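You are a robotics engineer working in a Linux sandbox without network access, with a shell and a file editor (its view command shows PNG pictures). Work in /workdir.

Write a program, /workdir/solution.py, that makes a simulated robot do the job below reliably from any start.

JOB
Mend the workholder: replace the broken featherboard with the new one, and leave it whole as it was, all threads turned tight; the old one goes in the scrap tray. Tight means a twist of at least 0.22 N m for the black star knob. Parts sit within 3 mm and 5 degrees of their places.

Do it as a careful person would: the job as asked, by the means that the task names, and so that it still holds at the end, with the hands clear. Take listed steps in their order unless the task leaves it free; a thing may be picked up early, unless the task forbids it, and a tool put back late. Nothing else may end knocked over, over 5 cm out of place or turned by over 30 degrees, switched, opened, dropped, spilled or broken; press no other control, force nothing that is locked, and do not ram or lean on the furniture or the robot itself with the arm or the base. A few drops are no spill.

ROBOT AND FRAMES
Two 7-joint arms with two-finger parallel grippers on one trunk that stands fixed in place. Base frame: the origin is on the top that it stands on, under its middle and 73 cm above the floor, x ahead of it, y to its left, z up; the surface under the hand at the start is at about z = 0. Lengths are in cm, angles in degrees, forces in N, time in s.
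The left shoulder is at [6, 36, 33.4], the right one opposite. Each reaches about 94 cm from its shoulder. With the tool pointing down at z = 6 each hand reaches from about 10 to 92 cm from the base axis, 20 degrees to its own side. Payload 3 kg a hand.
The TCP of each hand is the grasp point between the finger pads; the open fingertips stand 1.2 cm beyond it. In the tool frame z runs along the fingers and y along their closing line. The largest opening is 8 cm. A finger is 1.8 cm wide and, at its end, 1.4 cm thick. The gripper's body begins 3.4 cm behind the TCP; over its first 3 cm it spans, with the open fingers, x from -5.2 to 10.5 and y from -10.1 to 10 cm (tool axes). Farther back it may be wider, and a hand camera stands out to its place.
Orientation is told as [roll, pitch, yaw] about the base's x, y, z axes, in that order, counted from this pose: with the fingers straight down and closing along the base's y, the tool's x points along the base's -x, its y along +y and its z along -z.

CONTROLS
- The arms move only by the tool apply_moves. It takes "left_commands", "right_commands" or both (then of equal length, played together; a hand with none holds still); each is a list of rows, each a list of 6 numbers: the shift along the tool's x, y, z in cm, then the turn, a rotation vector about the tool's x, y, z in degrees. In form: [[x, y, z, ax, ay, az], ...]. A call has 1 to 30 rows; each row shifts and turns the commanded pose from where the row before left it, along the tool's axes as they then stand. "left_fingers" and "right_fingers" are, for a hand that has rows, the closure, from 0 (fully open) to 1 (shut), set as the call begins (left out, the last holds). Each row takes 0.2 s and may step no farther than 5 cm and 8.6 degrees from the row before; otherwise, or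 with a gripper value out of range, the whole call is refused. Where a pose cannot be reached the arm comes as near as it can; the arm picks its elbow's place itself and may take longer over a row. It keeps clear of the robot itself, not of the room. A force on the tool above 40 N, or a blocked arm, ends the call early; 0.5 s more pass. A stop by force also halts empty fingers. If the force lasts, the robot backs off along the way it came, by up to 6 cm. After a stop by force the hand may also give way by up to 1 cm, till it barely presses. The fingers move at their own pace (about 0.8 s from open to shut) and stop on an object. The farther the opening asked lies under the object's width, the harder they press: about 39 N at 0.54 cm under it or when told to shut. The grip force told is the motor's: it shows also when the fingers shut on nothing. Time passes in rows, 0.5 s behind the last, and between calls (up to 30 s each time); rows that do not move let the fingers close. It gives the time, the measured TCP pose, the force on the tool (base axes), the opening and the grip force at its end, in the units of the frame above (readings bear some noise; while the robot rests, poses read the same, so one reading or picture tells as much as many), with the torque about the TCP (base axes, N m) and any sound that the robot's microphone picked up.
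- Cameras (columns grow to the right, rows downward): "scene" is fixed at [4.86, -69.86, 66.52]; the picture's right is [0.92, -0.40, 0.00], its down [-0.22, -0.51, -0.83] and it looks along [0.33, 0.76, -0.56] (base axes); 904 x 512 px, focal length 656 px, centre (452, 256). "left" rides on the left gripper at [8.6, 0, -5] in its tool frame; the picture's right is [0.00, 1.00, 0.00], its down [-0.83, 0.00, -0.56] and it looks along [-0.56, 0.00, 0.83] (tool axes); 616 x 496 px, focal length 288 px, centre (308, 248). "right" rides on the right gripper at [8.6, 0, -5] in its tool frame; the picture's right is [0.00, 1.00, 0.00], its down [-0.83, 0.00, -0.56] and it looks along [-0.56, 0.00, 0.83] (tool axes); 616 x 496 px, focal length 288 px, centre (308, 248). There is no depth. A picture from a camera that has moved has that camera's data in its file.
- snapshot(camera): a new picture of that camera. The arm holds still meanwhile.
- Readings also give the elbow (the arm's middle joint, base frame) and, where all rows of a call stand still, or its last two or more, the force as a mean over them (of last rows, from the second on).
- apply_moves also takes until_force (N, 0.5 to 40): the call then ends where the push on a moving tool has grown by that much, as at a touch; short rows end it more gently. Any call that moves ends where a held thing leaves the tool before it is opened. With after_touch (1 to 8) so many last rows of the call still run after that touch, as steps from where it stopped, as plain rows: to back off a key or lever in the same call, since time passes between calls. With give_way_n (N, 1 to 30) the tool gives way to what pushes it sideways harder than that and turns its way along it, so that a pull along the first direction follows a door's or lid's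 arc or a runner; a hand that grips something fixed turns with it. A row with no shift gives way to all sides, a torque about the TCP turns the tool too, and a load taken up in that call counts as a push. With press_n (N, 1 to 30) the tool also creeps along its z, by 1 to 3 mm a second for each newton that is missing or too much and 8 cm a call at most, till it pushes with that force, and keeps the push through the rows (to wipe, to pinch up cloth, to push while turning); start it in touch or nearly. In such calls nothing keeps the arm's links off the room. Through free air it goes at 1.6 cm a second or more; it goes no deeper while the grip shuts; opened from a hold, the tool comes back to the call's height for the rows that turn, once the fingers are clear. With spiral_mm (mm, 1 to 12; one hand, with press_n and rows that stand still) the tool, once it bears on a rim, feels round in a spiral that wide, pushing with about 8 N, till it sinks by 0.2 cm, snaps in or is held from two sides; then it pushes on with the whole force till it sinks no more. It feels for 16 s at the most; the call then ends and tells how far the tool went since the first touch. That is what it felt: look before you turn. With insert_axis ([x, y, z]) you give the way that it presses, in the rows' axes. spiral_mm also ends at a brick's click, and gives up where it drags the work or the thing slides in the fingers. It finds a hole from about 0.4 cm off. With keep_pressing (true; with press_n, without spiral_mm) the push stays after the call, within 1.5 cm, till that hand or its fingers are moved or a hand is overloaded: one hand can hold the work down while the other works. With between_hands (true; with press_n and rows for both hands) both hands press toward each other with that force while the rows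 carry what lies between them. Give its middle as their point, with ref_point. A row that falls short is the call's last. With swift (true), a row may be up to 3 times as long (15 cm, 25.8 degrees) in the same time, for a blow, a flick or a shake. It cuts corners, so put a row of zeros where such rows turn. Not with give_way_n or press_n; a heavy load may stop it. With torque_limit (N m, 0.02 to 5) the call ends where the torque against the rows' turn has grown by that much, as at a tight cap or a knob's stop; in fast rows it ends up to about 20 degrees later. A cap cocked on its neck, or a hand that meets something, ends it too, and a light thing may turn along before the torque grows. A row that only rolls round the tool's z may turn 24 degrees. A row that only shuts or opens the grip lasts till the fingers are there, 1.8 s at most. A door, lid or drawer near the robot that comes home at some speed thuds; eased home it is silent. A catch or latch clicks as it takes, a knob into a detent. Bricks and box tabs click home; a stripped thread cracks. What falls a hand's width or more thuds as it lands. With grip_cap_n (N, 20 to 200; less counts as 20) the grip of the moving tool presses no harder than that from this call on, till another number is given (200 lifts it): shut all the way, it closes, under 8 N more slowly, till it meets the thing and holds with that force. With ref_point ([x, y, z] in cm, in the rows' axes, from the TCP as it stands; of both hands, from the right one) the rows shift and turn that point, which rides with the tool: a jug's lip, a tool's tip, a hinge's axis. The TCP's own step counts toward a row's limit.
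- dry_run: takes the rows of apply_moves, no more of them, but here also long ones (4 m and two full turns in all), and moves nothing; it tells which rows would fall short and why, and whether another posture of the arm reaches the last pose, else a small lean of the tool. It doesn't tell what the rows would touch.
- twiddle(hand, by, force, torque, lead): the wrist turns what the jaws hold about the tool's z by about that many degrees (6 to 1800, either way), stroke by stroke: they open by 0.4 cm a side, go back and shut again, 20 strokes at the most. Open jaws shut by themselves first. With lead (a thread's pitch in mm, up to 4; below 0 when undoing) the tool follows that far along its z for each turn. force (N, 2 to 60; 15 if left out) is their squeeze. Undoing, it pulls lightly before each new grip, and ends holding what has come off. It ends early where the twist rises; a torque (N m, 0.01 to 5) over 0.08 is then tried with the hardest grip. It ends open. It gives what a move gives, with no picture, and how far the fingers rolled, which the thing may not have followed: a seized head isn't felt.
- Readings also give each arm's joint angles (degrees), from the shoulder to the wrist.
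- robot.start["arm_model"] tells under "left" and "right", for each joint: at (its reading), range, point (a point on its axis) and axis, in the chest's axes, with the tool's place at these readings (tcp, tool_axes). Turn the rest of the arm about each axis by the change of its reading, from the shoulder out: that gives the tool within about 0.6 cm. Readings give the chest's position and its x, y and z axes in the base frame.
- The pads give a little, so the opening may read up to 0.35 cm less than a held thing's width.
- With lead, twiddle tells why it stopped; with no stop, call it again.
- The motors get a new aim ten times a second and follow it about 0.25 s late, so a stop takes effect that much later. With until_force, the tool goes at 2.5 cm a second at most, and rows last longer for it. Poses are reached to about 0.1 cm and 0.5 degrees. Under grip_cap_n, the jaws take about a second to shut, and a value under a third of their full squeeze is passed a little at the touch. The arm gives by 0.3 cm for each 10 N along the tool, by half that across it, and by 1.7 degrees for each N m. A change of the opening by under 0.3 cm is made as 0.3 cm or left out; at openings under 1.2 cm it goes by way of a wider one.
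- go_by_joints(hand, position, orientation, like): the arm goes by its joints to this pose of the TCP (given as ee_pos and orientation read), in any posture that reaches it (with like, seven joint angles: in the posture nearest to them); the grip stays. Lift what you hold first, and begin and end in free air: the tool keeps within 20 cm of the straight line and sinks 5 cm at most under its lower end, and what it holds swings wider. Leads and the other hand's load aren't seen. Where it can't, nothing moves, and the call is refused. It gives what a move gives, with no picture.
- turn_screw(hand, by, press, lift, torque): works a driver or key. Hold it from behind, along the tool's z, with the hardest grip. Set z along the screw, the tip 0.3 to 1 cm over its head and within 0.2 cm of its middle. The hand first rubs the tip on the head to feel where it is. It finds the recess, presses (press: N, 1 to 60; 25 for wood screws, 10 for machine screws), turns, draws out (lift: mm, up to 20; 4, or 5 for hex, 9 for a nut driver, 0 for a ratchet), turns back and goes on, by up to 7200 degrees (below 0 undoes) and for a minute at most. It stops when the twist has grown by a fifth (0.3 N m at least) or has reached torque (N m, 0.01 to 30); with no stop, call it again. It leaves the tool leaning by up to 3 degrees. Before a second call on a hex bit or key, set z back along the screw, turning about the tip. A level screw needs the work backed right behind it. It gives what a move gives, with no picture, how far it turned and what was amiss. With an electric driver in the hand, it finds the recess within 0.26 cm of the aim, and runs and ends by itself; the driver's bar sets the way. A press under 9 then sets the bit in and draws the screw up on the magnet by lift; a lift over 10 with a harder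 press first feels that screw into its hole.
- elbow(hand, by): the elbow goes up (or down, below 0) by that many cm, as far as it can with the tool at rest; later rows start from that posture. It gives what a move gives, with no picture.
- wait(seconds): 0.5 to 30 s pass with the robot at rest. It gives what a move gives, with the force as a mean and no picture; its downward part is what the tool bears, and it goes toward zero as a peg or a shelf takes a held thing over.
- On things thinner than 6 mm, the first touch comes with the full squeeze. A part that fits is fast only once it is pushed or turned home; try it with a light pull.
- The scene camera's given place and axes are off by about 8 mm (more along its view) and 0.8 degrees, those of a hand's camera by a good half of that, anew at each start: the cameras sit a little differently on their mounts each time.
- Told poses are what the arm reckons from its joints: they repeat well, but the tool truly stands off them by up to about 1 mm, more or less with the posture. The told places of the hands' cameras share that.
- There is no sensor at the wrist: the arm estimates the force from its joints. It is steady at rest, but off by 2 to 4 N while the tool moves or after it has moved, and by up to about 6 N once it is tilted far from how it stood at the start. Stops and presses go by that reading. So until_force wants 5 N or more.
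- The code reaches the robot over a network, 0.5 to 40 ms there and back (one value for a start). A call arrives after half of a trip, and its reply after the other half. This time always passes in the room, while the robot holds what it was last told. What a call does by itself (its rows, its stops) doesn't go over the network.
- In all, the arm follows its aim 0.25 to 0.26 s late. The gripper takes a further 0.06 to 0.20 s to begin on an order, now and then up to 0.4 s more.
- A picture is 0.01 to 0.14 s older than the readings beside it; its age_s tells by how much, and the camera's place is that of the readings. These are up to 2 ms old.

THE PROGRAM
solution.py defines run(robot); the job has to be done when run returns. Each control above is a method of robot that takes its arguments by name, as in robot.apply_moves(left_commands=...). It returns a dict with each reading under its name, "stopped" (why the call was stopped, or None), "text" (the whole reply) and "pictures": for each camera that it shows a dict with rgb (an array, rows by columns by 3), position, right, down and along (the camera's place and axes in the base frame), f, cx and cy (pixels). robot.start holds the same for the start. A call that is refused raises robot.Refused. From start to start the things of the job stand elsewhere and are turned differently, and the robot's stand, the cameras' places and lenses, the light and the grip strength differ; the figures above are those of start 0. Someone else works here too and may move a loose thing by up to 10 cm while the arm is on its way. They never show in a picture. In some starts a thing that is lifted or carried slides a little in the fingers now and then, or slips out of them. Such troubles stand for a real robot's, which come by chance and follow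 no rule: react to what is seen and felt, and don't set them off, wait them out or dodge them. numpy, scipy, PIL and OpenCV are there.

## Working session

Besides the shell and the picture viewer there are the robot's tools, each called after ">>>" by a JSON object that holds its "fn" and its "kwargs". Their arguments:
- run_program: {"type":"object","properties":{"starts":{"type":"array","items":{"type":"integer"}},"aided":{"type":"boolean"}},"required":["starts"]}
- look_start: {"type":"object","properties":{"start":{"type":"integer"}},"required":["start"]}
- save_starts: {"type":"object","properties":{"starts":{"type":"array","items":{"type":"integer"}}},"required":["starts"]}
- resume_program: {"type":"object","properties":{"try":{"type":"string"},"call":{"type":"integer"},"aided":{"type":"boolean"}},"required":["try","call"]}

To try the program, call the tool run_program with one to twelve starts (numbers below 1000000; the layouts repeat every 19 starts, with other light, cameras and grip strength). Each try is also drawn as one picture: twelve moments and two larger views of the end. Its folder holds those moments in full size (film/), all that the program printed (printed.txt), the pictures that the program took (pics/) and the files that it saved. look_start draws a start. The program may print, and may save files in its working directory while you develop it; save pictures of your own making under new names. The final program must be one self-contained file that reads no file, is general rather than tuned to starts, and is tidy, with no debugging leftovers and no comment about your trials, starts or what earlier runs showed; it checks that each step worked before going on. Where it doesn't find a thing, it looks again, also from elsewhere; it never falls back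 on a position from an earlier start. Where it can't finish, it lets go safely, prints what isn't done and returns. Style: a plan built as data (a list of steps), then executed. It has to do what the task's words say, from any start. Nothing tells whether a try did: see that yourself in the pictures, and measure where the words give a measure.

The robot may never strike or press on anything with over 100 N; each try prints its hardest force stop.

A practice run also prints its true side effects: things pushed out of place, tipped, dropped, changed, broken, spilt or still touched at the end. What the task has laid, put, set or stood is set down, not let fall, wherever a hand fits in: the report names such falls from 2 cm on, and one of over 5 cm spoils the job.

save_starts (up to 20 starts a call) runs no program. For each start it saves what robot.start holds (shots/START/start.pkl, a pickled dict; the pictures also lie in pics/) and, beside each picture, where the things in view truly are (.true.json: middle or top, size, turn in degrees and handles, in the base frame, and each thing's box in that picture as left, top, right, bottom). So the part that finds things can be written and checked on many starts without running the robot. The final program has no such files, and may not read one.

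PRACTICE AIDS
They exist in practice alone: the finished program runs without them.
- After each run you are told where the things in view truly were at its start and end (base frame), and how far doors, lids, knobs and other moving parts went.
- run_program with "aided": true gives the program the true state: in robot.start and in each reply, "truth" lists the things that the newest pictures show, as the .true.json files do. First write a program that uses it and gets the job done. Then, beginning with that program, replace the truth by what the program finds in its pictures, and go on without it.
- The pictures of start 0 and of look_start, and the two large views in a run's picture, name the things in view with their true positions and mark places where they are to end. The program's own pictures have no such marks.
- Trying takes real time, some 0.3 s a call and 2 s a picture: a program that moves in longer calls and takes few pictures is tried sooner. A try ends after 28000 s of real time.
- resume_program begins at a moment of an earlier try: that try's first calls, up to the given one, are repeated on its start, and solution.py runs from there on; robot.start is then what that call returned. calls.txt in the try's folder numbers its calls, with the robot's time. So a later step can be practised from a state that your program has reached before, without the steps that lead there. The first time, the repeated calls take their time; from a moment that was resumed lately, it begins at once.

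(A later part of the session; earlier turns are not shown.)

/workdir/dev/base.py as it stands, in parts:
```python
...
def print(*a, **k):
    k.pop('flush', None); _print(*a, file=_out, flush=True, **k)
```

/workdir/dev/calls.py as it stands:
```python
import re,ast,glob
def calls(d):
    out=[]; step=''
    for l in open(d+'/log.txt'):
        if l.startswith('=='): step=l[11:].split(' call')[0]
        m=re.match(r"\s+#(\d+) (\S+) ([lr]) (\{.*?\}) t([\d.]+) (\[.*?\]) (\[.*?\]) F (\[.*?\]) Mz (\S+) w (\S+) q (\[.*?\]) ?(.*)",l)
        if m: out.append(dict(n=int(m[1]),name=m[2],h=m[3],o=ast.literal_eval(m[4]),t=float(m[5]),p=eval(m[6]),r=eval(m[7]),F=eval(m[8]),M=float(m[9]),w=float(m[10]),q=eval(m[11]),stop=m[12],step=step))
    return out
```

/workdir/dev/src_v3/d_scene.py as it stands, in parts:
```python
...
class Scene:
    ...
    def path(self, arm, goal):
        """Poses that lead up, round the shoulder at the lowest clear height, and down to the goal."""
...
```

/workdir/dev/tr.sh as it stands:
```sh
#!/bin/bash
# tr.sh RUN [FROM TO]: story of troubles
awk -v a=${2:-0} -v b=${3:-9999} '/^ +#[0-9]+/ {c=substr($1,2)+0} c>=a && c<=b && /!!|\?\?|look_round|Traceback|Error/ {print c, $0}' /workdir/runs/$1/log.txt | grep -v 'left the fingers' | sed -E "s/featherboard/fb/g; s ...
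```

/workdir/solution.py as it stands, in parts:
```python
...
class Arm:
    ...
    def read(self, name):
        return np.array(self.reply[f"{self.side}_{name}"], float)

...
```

>>> {"fn": "run_program", "kwargs": {"starts": [120,93,201,202,206,194,199,211,212,235,217,214], "aided": true}}

```text
start 120: the program ran to its end; ended at 959 s after 453 calls; force stops 4, the hardest at 40 N; side effects: none; picture: runs/038_start120/film.png
truly, at the start (base frame, cm): new featherboard middle [38.8, -21.7, 0.7], turned -75.0 degrees; walnut spacer middle [40.5, 10.5, 4.2], turned -90.0 degrees; orange featherboard middle [40.5, 7.1, 5.9], turned -90.0 degrees; thick brass washer middle [40.5, 14.5, 7.0], turned -90.0 degrees; thick brass washer middle [40.5, 6.5, 7.0], turned -90.0 degrees; black star knob middle [40.5, 14.5, 8.7], turned -90.0 degrees; black star knob middle [40.5, 6.5, 8.7], turned -90.0 degrees; broken featherboard middle [40.5, 7.1, 2.5], turned -90.0 degrees; feather scrap top [53.1, 32.4, 0.4], turned -95.0 degrees; featherboard leaflet middle [63.6, 1.5, 13.3], turned -94.0 degrees; scrap tray middle [53.1, 32.4, 1.5], turned -95.0 degrees
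truly, at the end (base frame, cm): new featherboard middle [40.4, 7.1, 2.5], turned -90.0 degrees; walnut spacer middle [40.4, 10.5, 4.2], turned -90.0 degrees; orange featherboard middle [40.4, 7.1, 5.9], turned -90.0 degrees; thick brass washer middle [40.4, 14.5, 7.0], turned -98.0 degrees; thick brass washer middle [40.4, 6.5, 7.0], turned -97.0 degrees; black star knob middle [40.5, 14.5, 8.7], turned -124.0 degrees; black star knob middle [40.5, 6.5, 8.7], turned 109.0 degrees; broken featherboard middle [53.1, 32.3, 1.1], turned -5.0 degrees; feather scrap top [53.1, 32.4, 0.4], turned -95.0 degrees
The workholder is mended.

start 93: the program ran to its end; ended at 964 s after 456 calls; force stops 0; side effects: none; picture: runs/038_start93/film.png
truly, at the start (base frame, cm): new featherboard middle [27.3, -31.2, 0.7], turned -34.0 degrees; walnut spacer middle [40.5, 5.5, 4.2], turned -90.0 degrees; orange featherboard middle [40.5, 2.1, 5.9], turned -90.0 degrees; thick brass washer middle [40.5, 9.5, 7.0], turned -90.0 degrees; thick brass washer middle [40.5, 1.5, 7.0], turned -90.0 degrees; black star knob middle [40.5, 9.5, 8.7], turned -90.0 degrees; black star knob middle [40.5, 1.5, 8.7], turned -90.0 degrees; broken featherboard middle [40.5, 2.1, 2.5], turned -90.0 degrees; feather scrap top [39.5, 32.1, 0.4], turned -90.0 degrees; scrap tray middle [39.5, 32.1, 1.5], turned -90.0 degrees; featherboard leaflet middle [59.7, 3.3, 13.3], turned -92.0 degrees
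truly, at the end (base frame, cm): new featherboard middle [40.4, 2.1, 2.5], turned -90.0 degrees; walnut spacer middle [40.4, 5.6, 4.2], turned -90.0 degrees; orange featherboard middle [40.4, 2.2, 5.9], turned -90.0 degrees; thick brass washer middle [40.5, 9.6, 7.0], turned -98.0 degrees; thick brass washer middle [40.6, 1.6, 7.0], turned -98.0 degrees; black star knob middle [40.5, 9.5, 8.7], turned 114.0 degrees; black star knob middle [40.5, 1.5, 8.7], turned 167.0 degrees; broken featherboard middle [39.4, 32.2, 1.1], turned -180.0 degrees; feather scrap top [39.5, 32.1, 0.4], turned -90.0 degrees
The workholder is mended.

start 201: the program ran to its end; ended at 1054 s after 468 calls; force stops 0; side effects: none; picture: runs/038_start201/film.png
truly, at the start (base frame, cm): new featherboard middle [27.7, 33.6, 0.7], turned 159.0 degrees; walnut spacer middle [53.7, 31.8, 4.2], turned -135.0 degrees; orange featherboard middle [51.3, 29.4, 5.9], turned -135.0 degrees; thick brass washer middle [56.6, 34.6, 7.0], turned -135.0 degrees; thick brass washer middle [50.9, 29.0, 7.0], turned -135.0 degrees; black star knob middle [56.6, 34.6, 8.7], turned -135.0 degrees; black star knob middle [50.9, 29.0, 8.7], turned -135.0 degrees; broken featherboard middle [51.3, 29.4, 2.5], turned -135.0 degrees; feather scrap top [71.9, 56.3, 0.4], turned -124.0 degrees; featherboard leaflet middle [62.4, 13.4, 13.3], turned -138.0 degrees
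truly, at the end (base frame, cm): new featherboard middle [51.3, 29.3, 2.5], turned -135.0 degrees; walnut spacer middle [53.7, 31.8, 4.2], turned -135.0 degrees; orange featherboard middle [51.3, 29.4, 5.9], turned -135.0 degrees; thick brass washer middle [56.6, 34.6, 7.0], turned -127.0 degrees; thick brass washer middle [51.0, 29.0, 7.0], turned -142.0 degrees; black star knob middle [56.6, 34.6, 8.7], turned 8.0 degrees; black star knob middle [50.9, 29.0, 8.7], turned -164.0 degrees; broken featherboard middle [72.0, 56.4, 1.1], turned -34.0 degrees; feather scrap top [71.9, 56.3, 0.4], turned -124.0 degrees
The workholder is mended.

start 202: the program ran to its end; ended at 998 s after 464 calls; force stops 0; side effects: none; picture: runs/038_start202/film.png
truly, at the start (base frame, cm): new featherboard middle [26.6, -11.0, 0.7], turned 81.0 degrees; orange featherboard middle [40.5, -7.9, 5.9], turned -90.0 degrees; thick brass washer middle [40.5, -0.5, 7.0], turned -90.0 degrees; thick brass washer middle [40.5, -8.5, 7.0], turned -90.0 degrees; black star knob middle [40.5, -0.5, 8.7], turned -90.0 degrees; black star knob middle [40.5, -8.5, 8.7], turned -90.0 degrees; broken featherboard middle [40.5, -7.9, 2.5], turned -90.0 degrees; feather scrap top [37.1, 18.2, 0.4], turned -88.0 degrees; featherboard leaflet middle [65.7, -19.2, 13.3], turned -87.0 degrees
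truly, at the end (base frame, cm): new featherboard middle [40.5, -7.9, 2.5], turned -90.0 degrees; walnut spacer middle [40.6, -4.5, 4.2], turned -90.0 degrees; orange featherboard middle [40.6, -7.8, 5.9], turned -90.0 degrees; thick brass washer middle [40.6, -0.5, 7.0], turned -90.0 degrees; thick brass washer middle [40.6, -8.5, 7.0], turned -90.0 degrees; black star knob middle [40.5, -0.5, 8.7], turned 178.0 degrees; black star knob middle [40.5, -8.5, 8.7], turned 60.0 degrees; broken featherboard middle [37.2, 18.1, 1.1], turned -179.0 degrees; feather scrap top [37.1, 18.2, 0.4], turned -88.0 degrees
The workholder is mended.

start 206: the program ran to its end; ended at 1023 s after 489 calls; force stops 0; side effects: none; picture: runs/038_start206/film.png
truly, at the start (base frame, cm): new featherboard middle [28.1, -30.0, 0.7], turned 81.0 degrees; walnut spacer middle [40.5, -4.5, 4.2], turned -90.0 degrees; orange featherboard middle [40.5, -7.9, 5.9], turned -90.0 degrees; thick brass washer middle [40.5, -0.5, 7.0], turned -90.0 degrees; thick brass washer middle [40.5, -8.5, 7.0], turned -90.0 degrees; black star knob middle [40.5, -0.5, 8.7], turned -90.0 degrees; black star knob middle [40.5, -8.5, 8.7], turned -90.0 degrees; broken featherboard middle [40.5, -7.9, 2.5], turned -90.0 degrees; feather scrap top [27.0, 20.3, 0.4], turned -77.0 degrees; featherboard leaflet middle [60.7, -9.8, 13.3], turned -84.0 degrees; scrap tray middle [27.0, 20.3, 1.5], turned -77.0 degrees
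truly, at the end (base frame, cm): new featherboard middle [40.5, -7.9, 2.5], turned -90.0 degrees; walnut spacer middle [40.5, -4.4, 4.2], turned -90.0 degrees; orange featherboard middle [40.5, -7.9, 5.9], turned -90.0 degrees; thick brass washer middle [40.5, -0.4, 7.0], turned -80.0 degrees; thick brass washer middle [40.4, -8.5, 7.0], turned -98.0 degrees; black star knob middle [40.5, -0.5, 8.7], turned 115.0 degrees; black star knob middle [40.5, -8.5, 8.7], turned -61.0 degrees; broken featherboard middle [26.9, 20.3, 1.1], turned -167.0 degrees; feather scrap top [27.0, 20.3, 0.4], turned -77.0 degrees
The workholder is mended.

start 194: the program ran to its end; ended at 1148 s after 496 calls; force stops 0; side effects: none; picture: runs/038_start194/film.png
truly, at the start (base frame, cm): new featherboard middle [11.6, 14.8, 0.7], turned 51.0 degrees; walnut spacer middle [25.5, 3.5, 4.2], turned -135.0 degrees; orange featherboard middle [23.0, 1.1, 5.9], turned -135.0 degrees; thick brass washer middle [28.3, 6.4, 7.0], turned -135.0 degrees; thick brass washer middle [22.6, 0.7, 7.0], turned -135.0 degrees; black star knob middle [28.3, 6.4, 8.7], turned -135.0 degrees; black star knob middle [22.6, 0.7, 8.7], turned -135.0 degrees; broken featherboard middle [23.0, 1.1, 2.5], turned -135.0 degrees; feather scrap top [42.5, 27.6, 0.4], turned -165.0 degrees; featherboard leaflet middle [44.9, -12.9, 13.3], turned -135.0 degrees; scrap tray middle [42.5, 27.6, 1.5], turned -165.0 degrees
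truly, at the end (base frame, cm): new featherboard middle [23.0, 1.1, 2.5], turned -135.0 degrees; walnut spacer middle [25.5, 3.6, 4.2], turned -135.0 degrees; orange featherboard middle [22.9, 1.1, 5.9], turned -135.0 degrees; thick brass washer middle [28.4, 6.4, 7.0], turned -143.0 degrees; thick brass washer middle [22.6, 0.6, 7.0], turned -136.0 degrees; black star knob middle [28.3, 6.4, 8.7], turned 129.0 degrees; black star knob middle [22.6, 0.7, 8.7], turned 155.0 degrees; broken featherboard middle [42.5, 27.5, 1.1], turned -75.0 degrees; feather scrap top [42.5, 27.6, 0.4], turned -165.0 degrees
The workholder is mended.

start 199: the program ran to its end; ended at 1173 s after 506 calls; force stops 1, the hardest at 40 N; side effects: none; picture: runs/038_start199/film.png
truly, at the start (base frame, cm): new featherboard middle [19.6, -15.2, 0.7], turned 140.0 degrees; walnut spacer middle [32.5, 10.6, 4.2], turned -135.0 degrees; orange featherboard middle [30.1, 8.2, 5.9], turned -135.0 degrees; thick brass washer middle [35.4, 13.4, 7.0], turned -135.0 degrees; thick brass washer middle [29.7, 7.8, 7.0], turned -135.0 degrees; black star knob middle [35.4, 13.4, 8.7], turned -135.0 degrees; black star knob middle [29.7, 7.8, 8.7], turned -135.0 degrees; broken featherboard middle [30.1, 8.2, 2.5], turned -135.0 degrees; feather scrap top [52.6, 34.3, 0.4], turned -138.0 degrees; featherboard leaflet middle [51.9, -6.4, 13.3], turned -133.0 degrees; scrap tray middle [52.6, 34.3, 1.5], turned -138.0 degrees
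truly, at the end (base frame, cm): new featherboard middle [30.0, 8.2, 2.5], turned -135.0 degrees; walnut spacer middle [32.6, 10.7, 4.2], turned -135.0 degrees; orange featherboard middle [30.1, 8.3, 5.9], turned -135.0 degrees; thick brass washer middle [35.4, 13.5, 7.0], turned -136.0 degrees; thick brass washer middle [29.6, 7.8, 7.0], turned -144.0 degrees; black star knob middle [35.4, 13.4, 8.7], turned 128.0 degrees; black star knob middle [29.7, 7.8, 8.7], turned -49.0 degrees; broken featherboard middle [53.0, 34.5, 1.1], turned -48.0 degrees; feather scrap top [52.6, 34.3, 0.4], turned -138.0 degrees
The workholder is mended.

start 211: the program ran to its end; ended at 1044 s after 468 calls; force stops 0; side effects: none; picture: runs/038_start211/film.png
truly, at the start (base frame, cm): new featherboard middle [29.2, -1.4, 0.7], turned 121.0 degrees; walnut spacer middle [35.5, 25.5, 4.2], turned -90.0 degrees; orange featherboard middle [35.5, 22.1, 5.9], turned -90.0 degrees; thick brass washer middle [35.5, 29.5, 7.0], turned -90.0 degrees; thick brass washer middle [35.5, 21.5, 7.0], turned -90.0 degrees; black star knob middle [35.5, 29.5, 8.7], turned -90.0 degrees; black star knob middle [35.5, 21.5, 8.7], turned -90.0 degrees; broken featherboard middle [35.5, 22.1, 2.5], turned -90.0 degrees; feather scrap top [36.4, 50.4, 0.4], turned -90.0 degrees; featherboard leaflet middle [57.9, 18.5, 13.3], turned -102.0 degrees; scrap tray middle [36.4, 50.4, 1.5], turned -90.0 degrees
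truly, at the end (base frame, cm): new featherboard middle [35.5, 22.0, 2.5], turned -90.0 degrees; walnut spacer middle [35.4, 25.4, 4.2], turned -90.0 degrees; orange featherboard middle [35.4, 22.1, 5.9], turned -90.0 degrees; thick brass washer middle [35.4, 29.5, 7.0], turned -90.0 degrees; thick brass washer middle [35.4, 21.5, 7.0], turned -82.0 degrees; black star knob middle [35.5, 29.5, 8.7], turned -119.0 degrees; black star knob middle [35.5, 21.5, 8.7], turned -64.0 degrees; broken featherboard middle [36.4, 50.7, 1.1], turned -1.0 degrees; feather scrap top [36.4, 50.4, 0.4], turned -90.0 degrees
The workholder is mended.

start 212: the program ran to its end; ended at 1137 s after 503 calls; force stops 0; side effects: none; picture: runs/038_start212/film.png
truly, at the start (base frame, cm): new featherboard middle [41.0, -37.4, 0.7], turned -111.0 degrees; walnut spacer middle [40.5, -4.5, 4.2], turned -90.0 degrees; orange featherboard middle [40.5, -7.9, 5.9], turned -90.0 degrees; thick brass washer middle [40.5, -0.5, 7.0], turned -90.0 degrees; thick brass washer middle [40.5, -8.5, 7.0], turned -90.0 degrees; black star knob middle [40.5, -0.5, 8.7], turned -90.0 degrees; black star knob middle [40.5, -8.5, 8.7], turned -90.0 degrees; broken featherboard middle [40.5, -7.9, 2.5], turned -90.0 degrees; feather scrap top [34.0, 23.5, 0.4], turned -70.0 degrees; featherboard leaflet middle [64.6, 4.1, 13.3], turned -93.0 degrees; scrap tray middle [34.0, 23.5, 1.5], turned -70.0 degrees
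truly, at the end (base frame, cm): new featherboard middle [40.4, -7.9, 2.5], turned -90.0 degrees; walnut spacer middle [40.4, -4.6, 4.2], turned -90.0 degrees; orange featherboard middle [40.4, -8.0, 5.9], turned -90.0 degrees; thick brass washer middle [40.5, -0.5, 7.0], turned -99.0 degrees; thick brass washer middle [40.4, -8.5, 7.0], turned 21.0 degrees; black star knob middle [40.5, -0.5, 8.7], turned 114.0 degrees; black star knob middle [40.5, -8.5, 8.7], turned -59.0 degrees; broken featherboard middle [33.7, 23.4, 1.1], turned -159.0 degrees; feather scrap top [34.0, 23.5, 0.4], turned -70.0 degrees
The workholder is mended.

start 235: the program ran to its end; ended at 1152 s after 479 calls; force stops 3, the hardest at 47 N; side effects: none; picture: runs/038_start235/film.png
truly, at the start (base frame, cm): new featherboard middle [20.7, 11.6, 0.7], turned 50.0 degrees; walnut spacer middle [35.5, 40.5, 4.2], turned -90.0 degrees; orange featherboard middle [35.5, 37.1, 5.9], turned -90.0 degrees; thick brass washer middle [35.5, 44.5, 7.0], turned -90.0 degrees; thick brass washer middle [35.5, 36.5, 7.0], turned -90.0 degrees; black star knob middle [35.5, 44.5, 8.7], turned -90.0 degrees; black star knob middle [35.5, 36.5, 8.7], turned -90.0 degrees; broken featherboard middle [35.5, 37.1, 2.5], turned -90.0 degrees; feather scrap top [21.7, 65.9, 0.4], turned -56.0 degrees; featherboard leaflet middle [59.1, 44.5, 13.3], turned -91.0 degrees; scrap tray middle [21.7, 65.9, 1.5], turned -56.0 degrees
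truly, at the end (base frame, cm): new featherboard middle [35.5, 37.1, 2.5], turned -90.0 degrees; orange featherboard middle [35.6, 37.0, 5.9], turned -90.0 degrees; thick brass washer middle [35.4, 44.5, 7.0], turned -173.0 degrees; black star knob middle [35.5, 44.5, 8.7], turned -131.0 degrees; black star knob middle [35.5, 36.5, 8.7], turned -71.0 degrees; broken featherboard middle [21.6, 66.1, 1.1], turned -146.0 degrees; feather scrap top [21.7, 65.9, 0.4], turned -56.0 degrees
The workholder is mended.

start 217: the program ran to its end; ended at 1004 s after 476 calls; force stops 0; side effects: none; picture: runs/038_start217/film.png
truly, at the start (base frame, cm): new featherboard middle [34.2, -27.4, 0.7], turned 164.0 degrees; orange featherboard middle [40.5, -7.9, 5.9], turned -90.0 degrees; thick brass washer middle [40.5, -0.5, 7.0], turned -90.0 degrees; thick brass washer middle [40.5, -8.5, 7.0], turned -90.0 degrees; black star knob middle [40.5, -0.5, 8.7], turned -90.0 degrees; black star knob middle [40.5, -8.5, 8.7], turned -90.0 degrees; broken featherboard middle [40.5, -7.9, 2.5], turned -90.0 degrees; feather scrap top [26.7, 17.8, 0.4], turned -87.0 degrees; featherboard leaflet middle [60.6, -8.3, 13.3], turned -77.0 degrees
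truly, at the end (base frame, cm): new featherboard middle [40.5, -7.9, 2.5], turned -90.0 degrees; walnut spacer middle [40.4, -4.4, 4.2], turned -90.0 degrees; orange featherboard middle [40.4, -7.9, 5.9], turned -90.0 degrees; thick brass washer middle [40.4, -0.5, 7.0], turned -52.0 degrees; thick brass washer middle [40.5, -8.6, 7.0], turned -82.0 degrees; black star knob middle [40.5, -0.5, 8.7], turned 118.0 degrees; black star knob middle [40.5, -8.5, 8.7], turned -63.0 degrees; broken featherboard middle [26.5, 17.9, 1.1], turned -177.0 degrees; feather scrap top [26.7, 17.8, 0.4], turned -87.0 degrees
The workholder is mended.

start 214: the program ran to its end; ended at 1020 s after 453 calls; force stops 0; side effects: none; picture: runs/038_start214/film.png
truly, at the start (base frame, cm): new featherboard middle [41.5, -14.9, 0.7], turned -60.0 degrees; walnut spacer middle [40.5, 20.5, 4.2], turned -90.0 degrees; orange featherboard middle [40.5, 17.1, 5.9], turned -90.0 degrees; thick brass washer middle [40.5, 24.5, 7.0], turned -90.0 degrees; thick brass washer middle [40.5, 16.5, 7.0], turned -90.0 degrees; black star knob middle [40.5, 24.5, 8.7], turned -90.0 degrees; black star knob middle [40.5, 16.5, 8.7], turned -90.0 degrees; broken featherboard middle [40.5, 17.1, 2.5], turned -90.0 degrees; feather scrap top [35.3, 40.2, 0.4], turned -68.0 degrees; featherboard leaflet middle [64.0, 26.2, 13.3], turned -90.0 degrees; scrap tray middle [35.3, 40.2, 1.5], turned -68.0 degrees
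truly, at the end (base frame, cm): new featherboard middle [40.5, 17.1, 2.5], turned -90.0 degrees; walnut spacer middle [40.5, 20.6, 4.2], turned -91.0 degrees; orange featherboard middle [40.6, 17.0, 5.9], turned -90.0 degrees; thick brass washer middle [40.5, 24.4, 7.0], turned -98.0 degrees; thick brass washer middle [40.5, 16.4, 7.0], turned -98.0 degrees; black star knob middle [40.5, 24.5, 8.7], turned 57.0 degrees; black star knob middle [40.5, 16.5, 8.7], turned -124.0 degrees; broken featherboard middle [35.4, 40.1, 1.1], turned -158.0 degrees; feather scrap top [35.3, 40.2, 0.4], turned -68.0 degrees
The workholder is mended.
```

```bash
cd /workdir && for d in runs/038_*; do echo "--- $d refused $(grep -c REFUSED $d/log.txt) otherarm $(grep -c 'other arm' $d/log.txt) slips $(grep -c 'left the fingers' $d/log.txt) tight $(grep -c 'STOP the twist at the wrist rose' $d/log.txt) elbow $(grep -c ' elbow ' $d/log.txt)"; N=8 dev/tr.sh $(basename $d) | grep -v "LR"; grep "passed its limit" $d/log.txt | sed -E "s/^ +//; s/[{}',]//g" | cut -c1-100; done
python3 - <<'EOF'
import sys; sys.path.insert(0,'dev')
import glob
from calls import calls
import numpy as np
print("large forces in free air")
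for d in sorted(glob.glob('runs/038_*')):
    for c in calls(d):
        if c['p'][2]>12.5 and np.linalg.norm(c['F'])>7: print(d,c['n'],c['name'],c['h'],c['p'],c['F'],c['step'])
EOF
grep "T walnut\|T thick" runs/038_start235/log.txt | tail -6
```

```text
--- runs/038_start120 refused 0 otherarm 0 slips 0 tight 2 elbow 0
#357 apply_m l commands: 1 fingers: 1.0 t738.4 [40.5 6.5 10.12] [-0.2 0.2 32.7] F [-0.3 -0.3 1.0] Mz
#375 apply_m l commands: 1 fingers: 1.0 t775.3 [40.48 6.48 9.86] [-0.2 0.0 32.0] F [-0.9 -0.3 0.9] M
#430 apply_m l commands: 1 fingers: 1.0 t900.6 [40.61 14.59 9.89] [0.0 0.0 42.2] F [-2.0 -1.3 -0.4] 
#434 apply_m l commands: 1 fingers: 1.0 t908.7 [40.62 14.61 9.84] [-0.1 0.0 42.2] F [-0.8 0.1 0.8] M
--- runs/038_start194 refused 0 otherarm 0 slips 0 tight 2 elbow 0
297 take orange fb studs : something is in the way of the orange fb
--- runs/038_start199 refused 0 otherarm 0 slips 0 tight 2 elbow 0
226 set_down left table : the spacer cannot go to the table as it is held
226 set_down left table : the spacer cannot go to the table as it is held
258 set_down left tray : the broken fb did not come to rest where it should
#447 apply_m r commands: 8 until_force: 8.0 t1041.6 [35.25 13.25 10.47] [-0.2 0.2 -135.4] F [0.3 -1.
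--- runs/038_start201 refused 3 otherarm 0 slips 0 tight 2 elbow 0
227 REFUSED go_by_joints it found no way there; nothing moved
235 REFUSED go_by_joints it found no way there; nothing moved
237 REFUSED go_by_joints it found no way there; nothing moved
--- runs/038_start202 refused 0 otherarm 0 slips 0 tight 2 elbow 0
--- runs/038_start206 refused 0 otherarm 0 slips 0 tight 2 elbow 0
--- runs/038_start211 refused 0 otherarm 0 slips 0 tight 2 elbow 0
--- runs/038_start212 refused 0 otherarm 0 slips 2 tight 2 elbow 0
269 take new fb studs : the fingers did not get the new fb or not it alone
--- runs/038_start214 refused 0 otherarm 0 slips 0 tight 2 elbow 0
326 start_thread left front knob : the thread did not take the front knob
--- runs/038_start217 refused 0 otherarm 0 slips 0 tight 2 elbow 0
318 take rear washer studs : the fingers did not get the rear washer or not it alone
--- runs/038_start235 refused 0 otherarm 0 slips 0 tight 2 elbow 1
351 start_thread left front knob : the thread did not take the front knob
#296 apply_m l commands: 10 press_n: 8.0 spiral_mm: 4.0 t642.4 [35.58 40.36 6.57] [-0.4 0.4 -89.8] F
#314 apply_m l commands: 10 press_n: 8.0 spiral_mm: 4.0 t681.5 [35.58 36.48 7.86] [0.0 0.5 -14.6] F 
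#468 apply_m l commands: 1 fingers: 1.0 t1119.5 [35.48 44.39 9.65] [0.0 -0.1 92.6] F [-0.9 1.3 1.0] 
--- runs/038_start93 refused 0 otherarm 0 slips 0 tight 2 elbow 0
large forces in free air
      T walnut spacer 35.5 40.5 13.0 -90.0 0
      T walnut spacer 35.5 40.6 4.2 -90.0 0
      T thick brass washer 35.4 36.4 12.5 -37.0 0
      T thick brass washer 35.5 36.5 7.0 -37.0 0
      T thick brass washer 35.5 44.4 12.5 -173.0 0
      T thick brass washer 35.4 44.5 7.0 -173.0 0
```

View /workdir/runs/038_start235/film.png

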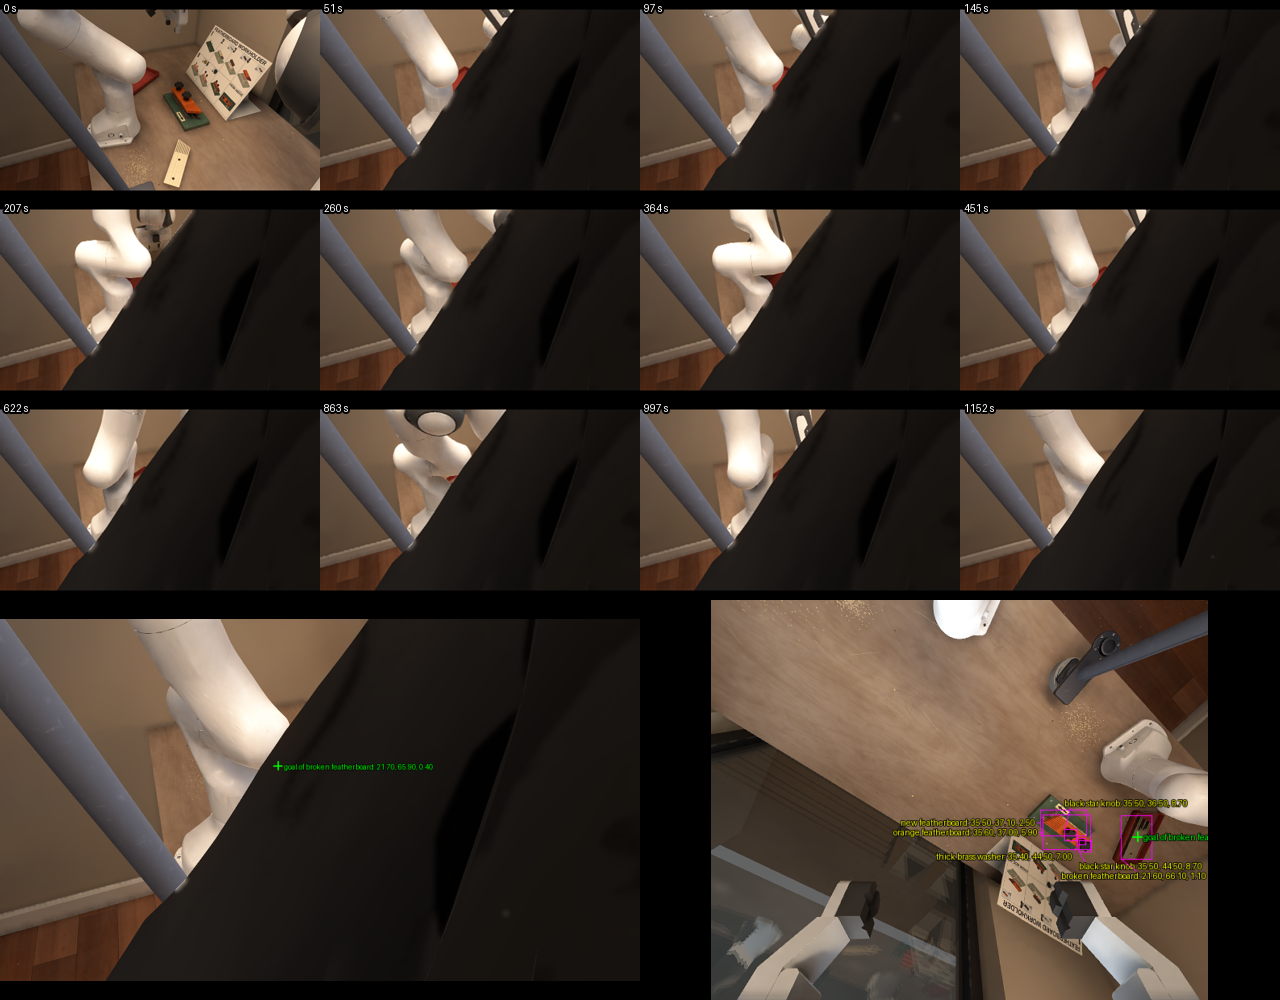

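```bash
cd /workdir && cat dev/build.sh && dev/build.sh final && wc -l solution.py && awk 'length > 120' solution.py | wc -l && python3 -m py_compile solution.py && (python3 -m pyflakes solution.py 2>/dev/null || echo "no pyflakes") ; grep -n -E "open\(|pickle|imwrite|\.save\(|truth|import os|start [0-9]|TODO|debug" solution.py | head -20; grep -n "print(" solution.py; cp solution.py dev/final_v2.py
```

```text
#!/bin/sh
cd /workdir
if [ "$1" = final ]; then cat dev/src/[a-z]_*.py > solution.py; else cat dev/src/[a-z]_*.py dev/harness.py > solution.py; fi
python3 -c "import ast;ast.parse(open('solution.py').read())" && wc -l solution.py
2042 solution.py
2042 solution.py
0
no pyflakes
2040:            print(f"Stopped: {trouble}. Not done:", "; ".join(" ".join(rest) for rest in PLAN[number:]))
2042:    print("The workholder is mended.")
```

```bash
cd /workdir && diff dev/final_v1.py solution.py
```

```text
784c784
<         """A pose high over the table in front of the arm's base; as it is, also the place to rest."""
---
>         """A pose high over the table in front of the arm's base, swung inward by an angle."""
787a788,796
>     @cached_property
>     def parking(self):
>         """Where the hand waits, high enough for the other arm to pass under it."""
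>         return self.tool_at(30, self.polar(self.home[:3, 3])[1], 73, 0, 10)
> 
>     @property
>     def parked(self):
>         return length(step_between(self.aim, self.parking)) < 3
> 
871a881,889
>     def release(self, opening):
>         """Opens the fingers. An upright elbow that is bent to its limit locks the arm, so it is swung aside."""
>         self.fingers(opening)
>         if self.joints[3] > self.model["range"][3][1] - 0.5 and abs(self.joints[2]) < 20:
>             upright, outward = self.aim, pose(*self.aim[:3, 3], self.polar(self.aim[:3, 3])[1])
>             self.glide(outward @ pose(pitch=4) @ inverse(outward) @ upright)
>             self.call("elbow", by=-1.5)
>             self.glide(upright)
> 
877c895
<         """Goes to a pose by the joints, or if that is refused along the same way; gives why it stopped."""
---
>         """Goes to a pose by the joints, or if that is refused warily along the same way; gives why it stopped."""
884,885c902,904
<             return self.follow([tool for leg in zip(corners, corners[1:]) for tool in line_to(*leg, 3)])
<         self.aim = self.aim if stopped else goal
---
>             path = [tool for leg in zip(corners, corners[1:]) for tool in line_to(*leg, 3)]
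>             stopped = self.follow(path, until_force=15)
>         self.aim = self.tool if stopped else goal
1099c1118
<                 blocks.append(block(circle(14, *other.lookout()[:2, 3], 8), 52, 100))
---
>                 blocks.append(block(circle(14, *other.parking[:2, 3], 8), other.parking[2, 3] - 4, 120))
1365a1385,1388
>         if arm.parked:
>             self.steer(arm, arm.lookout(), 3.5)
>         if length(step_between(arm.aim, goal)) < 1.5:
>             return
1379c1402
<         if length(step_between(arm.aim, arm.lookout())) > 3:
---
>         if not arm.parked:
1380a1404
>             self.steer(arm, arm.parking, 3.5)
1387,1388c1411
<         if length(step_between(arm.aim, goal)) > 1.5:
<             self.move(arm, goal)
---
>         self.move(arm, goal)
1411c1434
<         arm.fingers(arm.opening + play)
---
>         arm.release(arm.opening + play)
1803c1826
<         arm.fingers(5.2)
---
>         arm.release(5.2)
1862c1885
<                 arm.fingers(5.2)
---
>                 arm.release(5.2)
```

```bash
cd /workdir && python3 - <<'E'
import ast,re,collections
src=open('solution.py').read()
t=ast.parse(src)
names=collections.Counter(re.findall(r'[A-Za-z_]\w*',src))
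defs=[]
for n in ast.walk(t):
    if isinstance(n,(ast.FunctionDef,ast.ClassDef)): defs.append(n.name)
for n in t.body:
    if isinstance(n,ast.Assign):
        for x in ast.walk(n.targets[0]):
            if isinstance(x,ast.Name): defs.append(x.id)
    if isinstance(n,(ast.Import,ast.ImportFrom)):
        for a in n.names: defs.append(a.asname or a.name)
print([d for d in defs if names[d]<2])
E
sed -n 1,60p solution.py; sed -n 2005,2042p solution.py; grep -n "#" solution.py | head -60
```

```text
['run']
"""Mend the workholder: swap the broken featherboard for the new one.

Lengths are in cm, angles in degrees and forces in N. A pose is a 4 x 4 matrix.
A part's own frame lies on its underside, midway between its holes, with x toward
the feathers. The workholder's frame lies on the table, midway between the studs.
"""
import itertools
from dataclasses import dataclass
from functools import cached_property, reduce

import cv2
import numpy as np
from scipy.optimize import least_squares
from scipy.spatial.transform import Rotation


# ---------------------------------------------------------------- geometry

def pose(x=0.0, y=0.0, z=0.0, yaw=0.0, pitch=0.0, roll=0.0):
    result = np.eye(4)
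    result[:3, :3] = Rotation.from_euler("xyz", (roll, pitch, yaw), degrees=True).as_matrix()
    result[:3, 3] = x, y, z
    return result


def twists(steps):
    """Poses from rows of a shift and a rotation vector."""
    steps = np.asarray(steps, float)
    result = np.tile(np.eye(4), steps.shape[:-1] + (1, 1))
    result[..., :3, :3] = Rotation.from_rotvec(steps[..., 3:], degrees=True).as_matrix()
    result[..., :3, 3] = steps[..., :3]
    return result


def step_between(start, end):
    """The shift and the rotation vector that lead from start to end, in start's axes."""
    step = inverse(start) @ end
    return np.r_[step[:3, 3], Rotation.from_matrix(step[:3, :3]).as_rotvec(degrees=True)]


def inverse(frame):
    return np.linalg.inv(frame)


def placed(frame, points):
    return np.asarray(points) @ frame[:3, :3].T + frame[:3, 3]


def shifted(frame, x=0.0, y=0.0, z=0.0):
    return pose(x, y, z) @ frame


def turned(frame, pivot, yaw, z=0.0):
    """A pose turned about the upright line through pivot, and raised."""
    return pose(*pivot[:2], z, yaw) @ pose(*-np.asarray(pivot[:2])) @ frame


def placed_at_each(frames, points):
    return points @ frames[:, :3, :3].transpose(0, 2, 1) + frames[:, None, :3, 3]

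            except (Trouble, ValueError, self.robot.Refused) as error:
                trouble = error
        return trouble


PLAN = [
    ("survey",),
    ("measure_workholder",),
    ("make_sure_of", "new featherboard"),
    ("share_out_table",),
    ("put_aside", "rear knob"),
    ("put_aside", "front knob"),
    ("put_aside", "rear washer"),
    ("put_aside", "front washer"),
    ("put_aside", "orange featherboard"),
    ("put_aside", "spacer"),
    ("scrap", "broken featherboard"),
    ("fit", "new featherboard"),
    ("fit", "spacer"),
    ("fit", "orange featherboard"),
    ("fit", "front washer"),
    ("fit", "rear washer"),
    ("screw_on", "front knob"),
    ("screw_on", "rear knob"),
    ("withdraw",),
]


def run(robot):
    job = Job(robot)
    for number, step in enumerate(PLAN):
        trouble = job.attempt(*step)
        if trouble:
            job.attempt("empty_hands")
            job.attempt("withdraw")
            print(f"Stopped: {trouble}. Not done:", "; ".join(" ".join(rest) for rest in PLAN[number:]))
            return
    print("The workholder is mended.")
17:# ---------------------------------------------------------------- geometry
196:# ---------------------------------------------------------------- shapes
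202:        self.edges = np.zeros((0, 4, 3))   # point, tangent, normals of the two faces
203:        self.skin = np.zeros((0, 2, 3))    # point, normal: where its colour shows
312:    red: tuple              # range of log(red / green)
313:    blue: tuple             # range of log(blue / green)
314:    light: tuple            # range of log(brightness / that of the surroundings)
315:    period: float = 360.0   # the turn about z that leaves it as it was
316:    rolls: tuple = (0,)     # the turns about x at which it can lie
317:    tips: tuple = (75,)     # the leans at which it tips from one way of lying to the next
318:    black: float = -9.0     # where it is darker than this, it may mirror any hue
351:# ---------------------------------------------------------------- vision
354:SLACKS = np.array([0, 1, 2, 4, 7, 12])   # pixels by which an edge may be off
355:COARSE = 4                               # pixels in a cell of the depth map
678:# ---------------------------------------------------------------- the arms
680:DOWN = pose(pitch=180)     # the tool with its fingers straight down
681:WRIST_BACK = 20.7          # the wrist's centre lies this far behind the TCP
682:WRIST_SIDE = 8.8           # and this far toward the shoulder
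683:UPPER_ARM = 32.7           # from the shoulder to the elbow
684:FOREARM = 39.3             # from the elbow to the wrist's centre
685:KINKS = (14.6, 12.1)       # the angles between these two lines and the axes of their links
686:MIDDLE_ROLL = -45.0        # the middle of the last joint's range
687:SLANTED = 160.0            # the lean below which the tool counts as slanted; straight down is 180
688:SLOP = 0.3                 # how far the tool may stay behind its aim
751:        self.part = None       # what the hand holds
752:        self.grasp = None      # its pose in tool axes
753:        self.pinch = 0.0       # and the opening at which it was gripped
754:        self.stopover = None   # places on the table for it, if it has to be taken anew on its way
755:        self.balked = []       # the poses that the hand has failed to reach
941:# ---------------------------------------------------------------- the things of the job
943:HOVER = 13.5               # height of the TCP between moves, clear of the whole stack
944:LOWEST_OVER_STUDS = 3.97   # any lower, and the gripper's body meets the studs
945:LEVEL = 4.0                # the lean up to which a part lies level
946:PLAY = 1.3                 # how much wider than a part the open fingers stand
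947:TRAY_PLAY = 0.7            # and how much between the walls of the tray
948:NO_WAY = 100.0             # the cost of what cannot be done
963:    ghosts: tuple = ()        # places where it has just been looked for in vain
976:    seat: np.ndarray = None   # its place in the workholder's frame
977:    waist: float = 0.0        # height of the middle of the gripped faces
978:    hold: float = 0.0         # height of the TCP in the plain grip
979:    turns: int = 2            # how many ways round it can be gripped
980:    shifts: tuple = (0.0,)    # where along its x it can be gripped
981:    fussy: bool = False       # whether it goes on the studs only in a plain grip
982:    berth: np.ndarray = None  # the place on the table that is kept free for it
983:    dropped: bool = False     # whether it came to its place by a fall
1056:        self.doubtful = []     # blocks where setting down has not worked
1057:        self.measurer = None   # the arm that last measured the workholder; the arms disagree a little
1360:# ---------------------------------------------------------------- doing the job
1362:FOUND = 0.55         # the rating from which a thing counts as seen
1363:SURE = 0.75          # from which no second look is needed
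1364:FAINT = 0.48         # and from which a find is worth a try when there is no better one
1365:AT_ITS_PLACE = 0.25  # how much the colour counts where a thing is expected
1366:STROKE = 240.0       # the turn of one stroke on a knob
1367:TIGHT = 0.5          # N m asked for at the wrist, well above the least that counts as tight
1369:LOOKOUTS = ((0, 0, 22), (35, 0, 22), (0, 70, 5), (0, -70, 5), (0, 0, 0), (35, -70, 5))   # swing, roll and tilt
1379:        self.setbacks = 0   # how often the present step has failed
1381:    # ---- moving about
1448:    # ---- looking
1656:    # ---- taking and putting
1805:    # ---- the knobs
```

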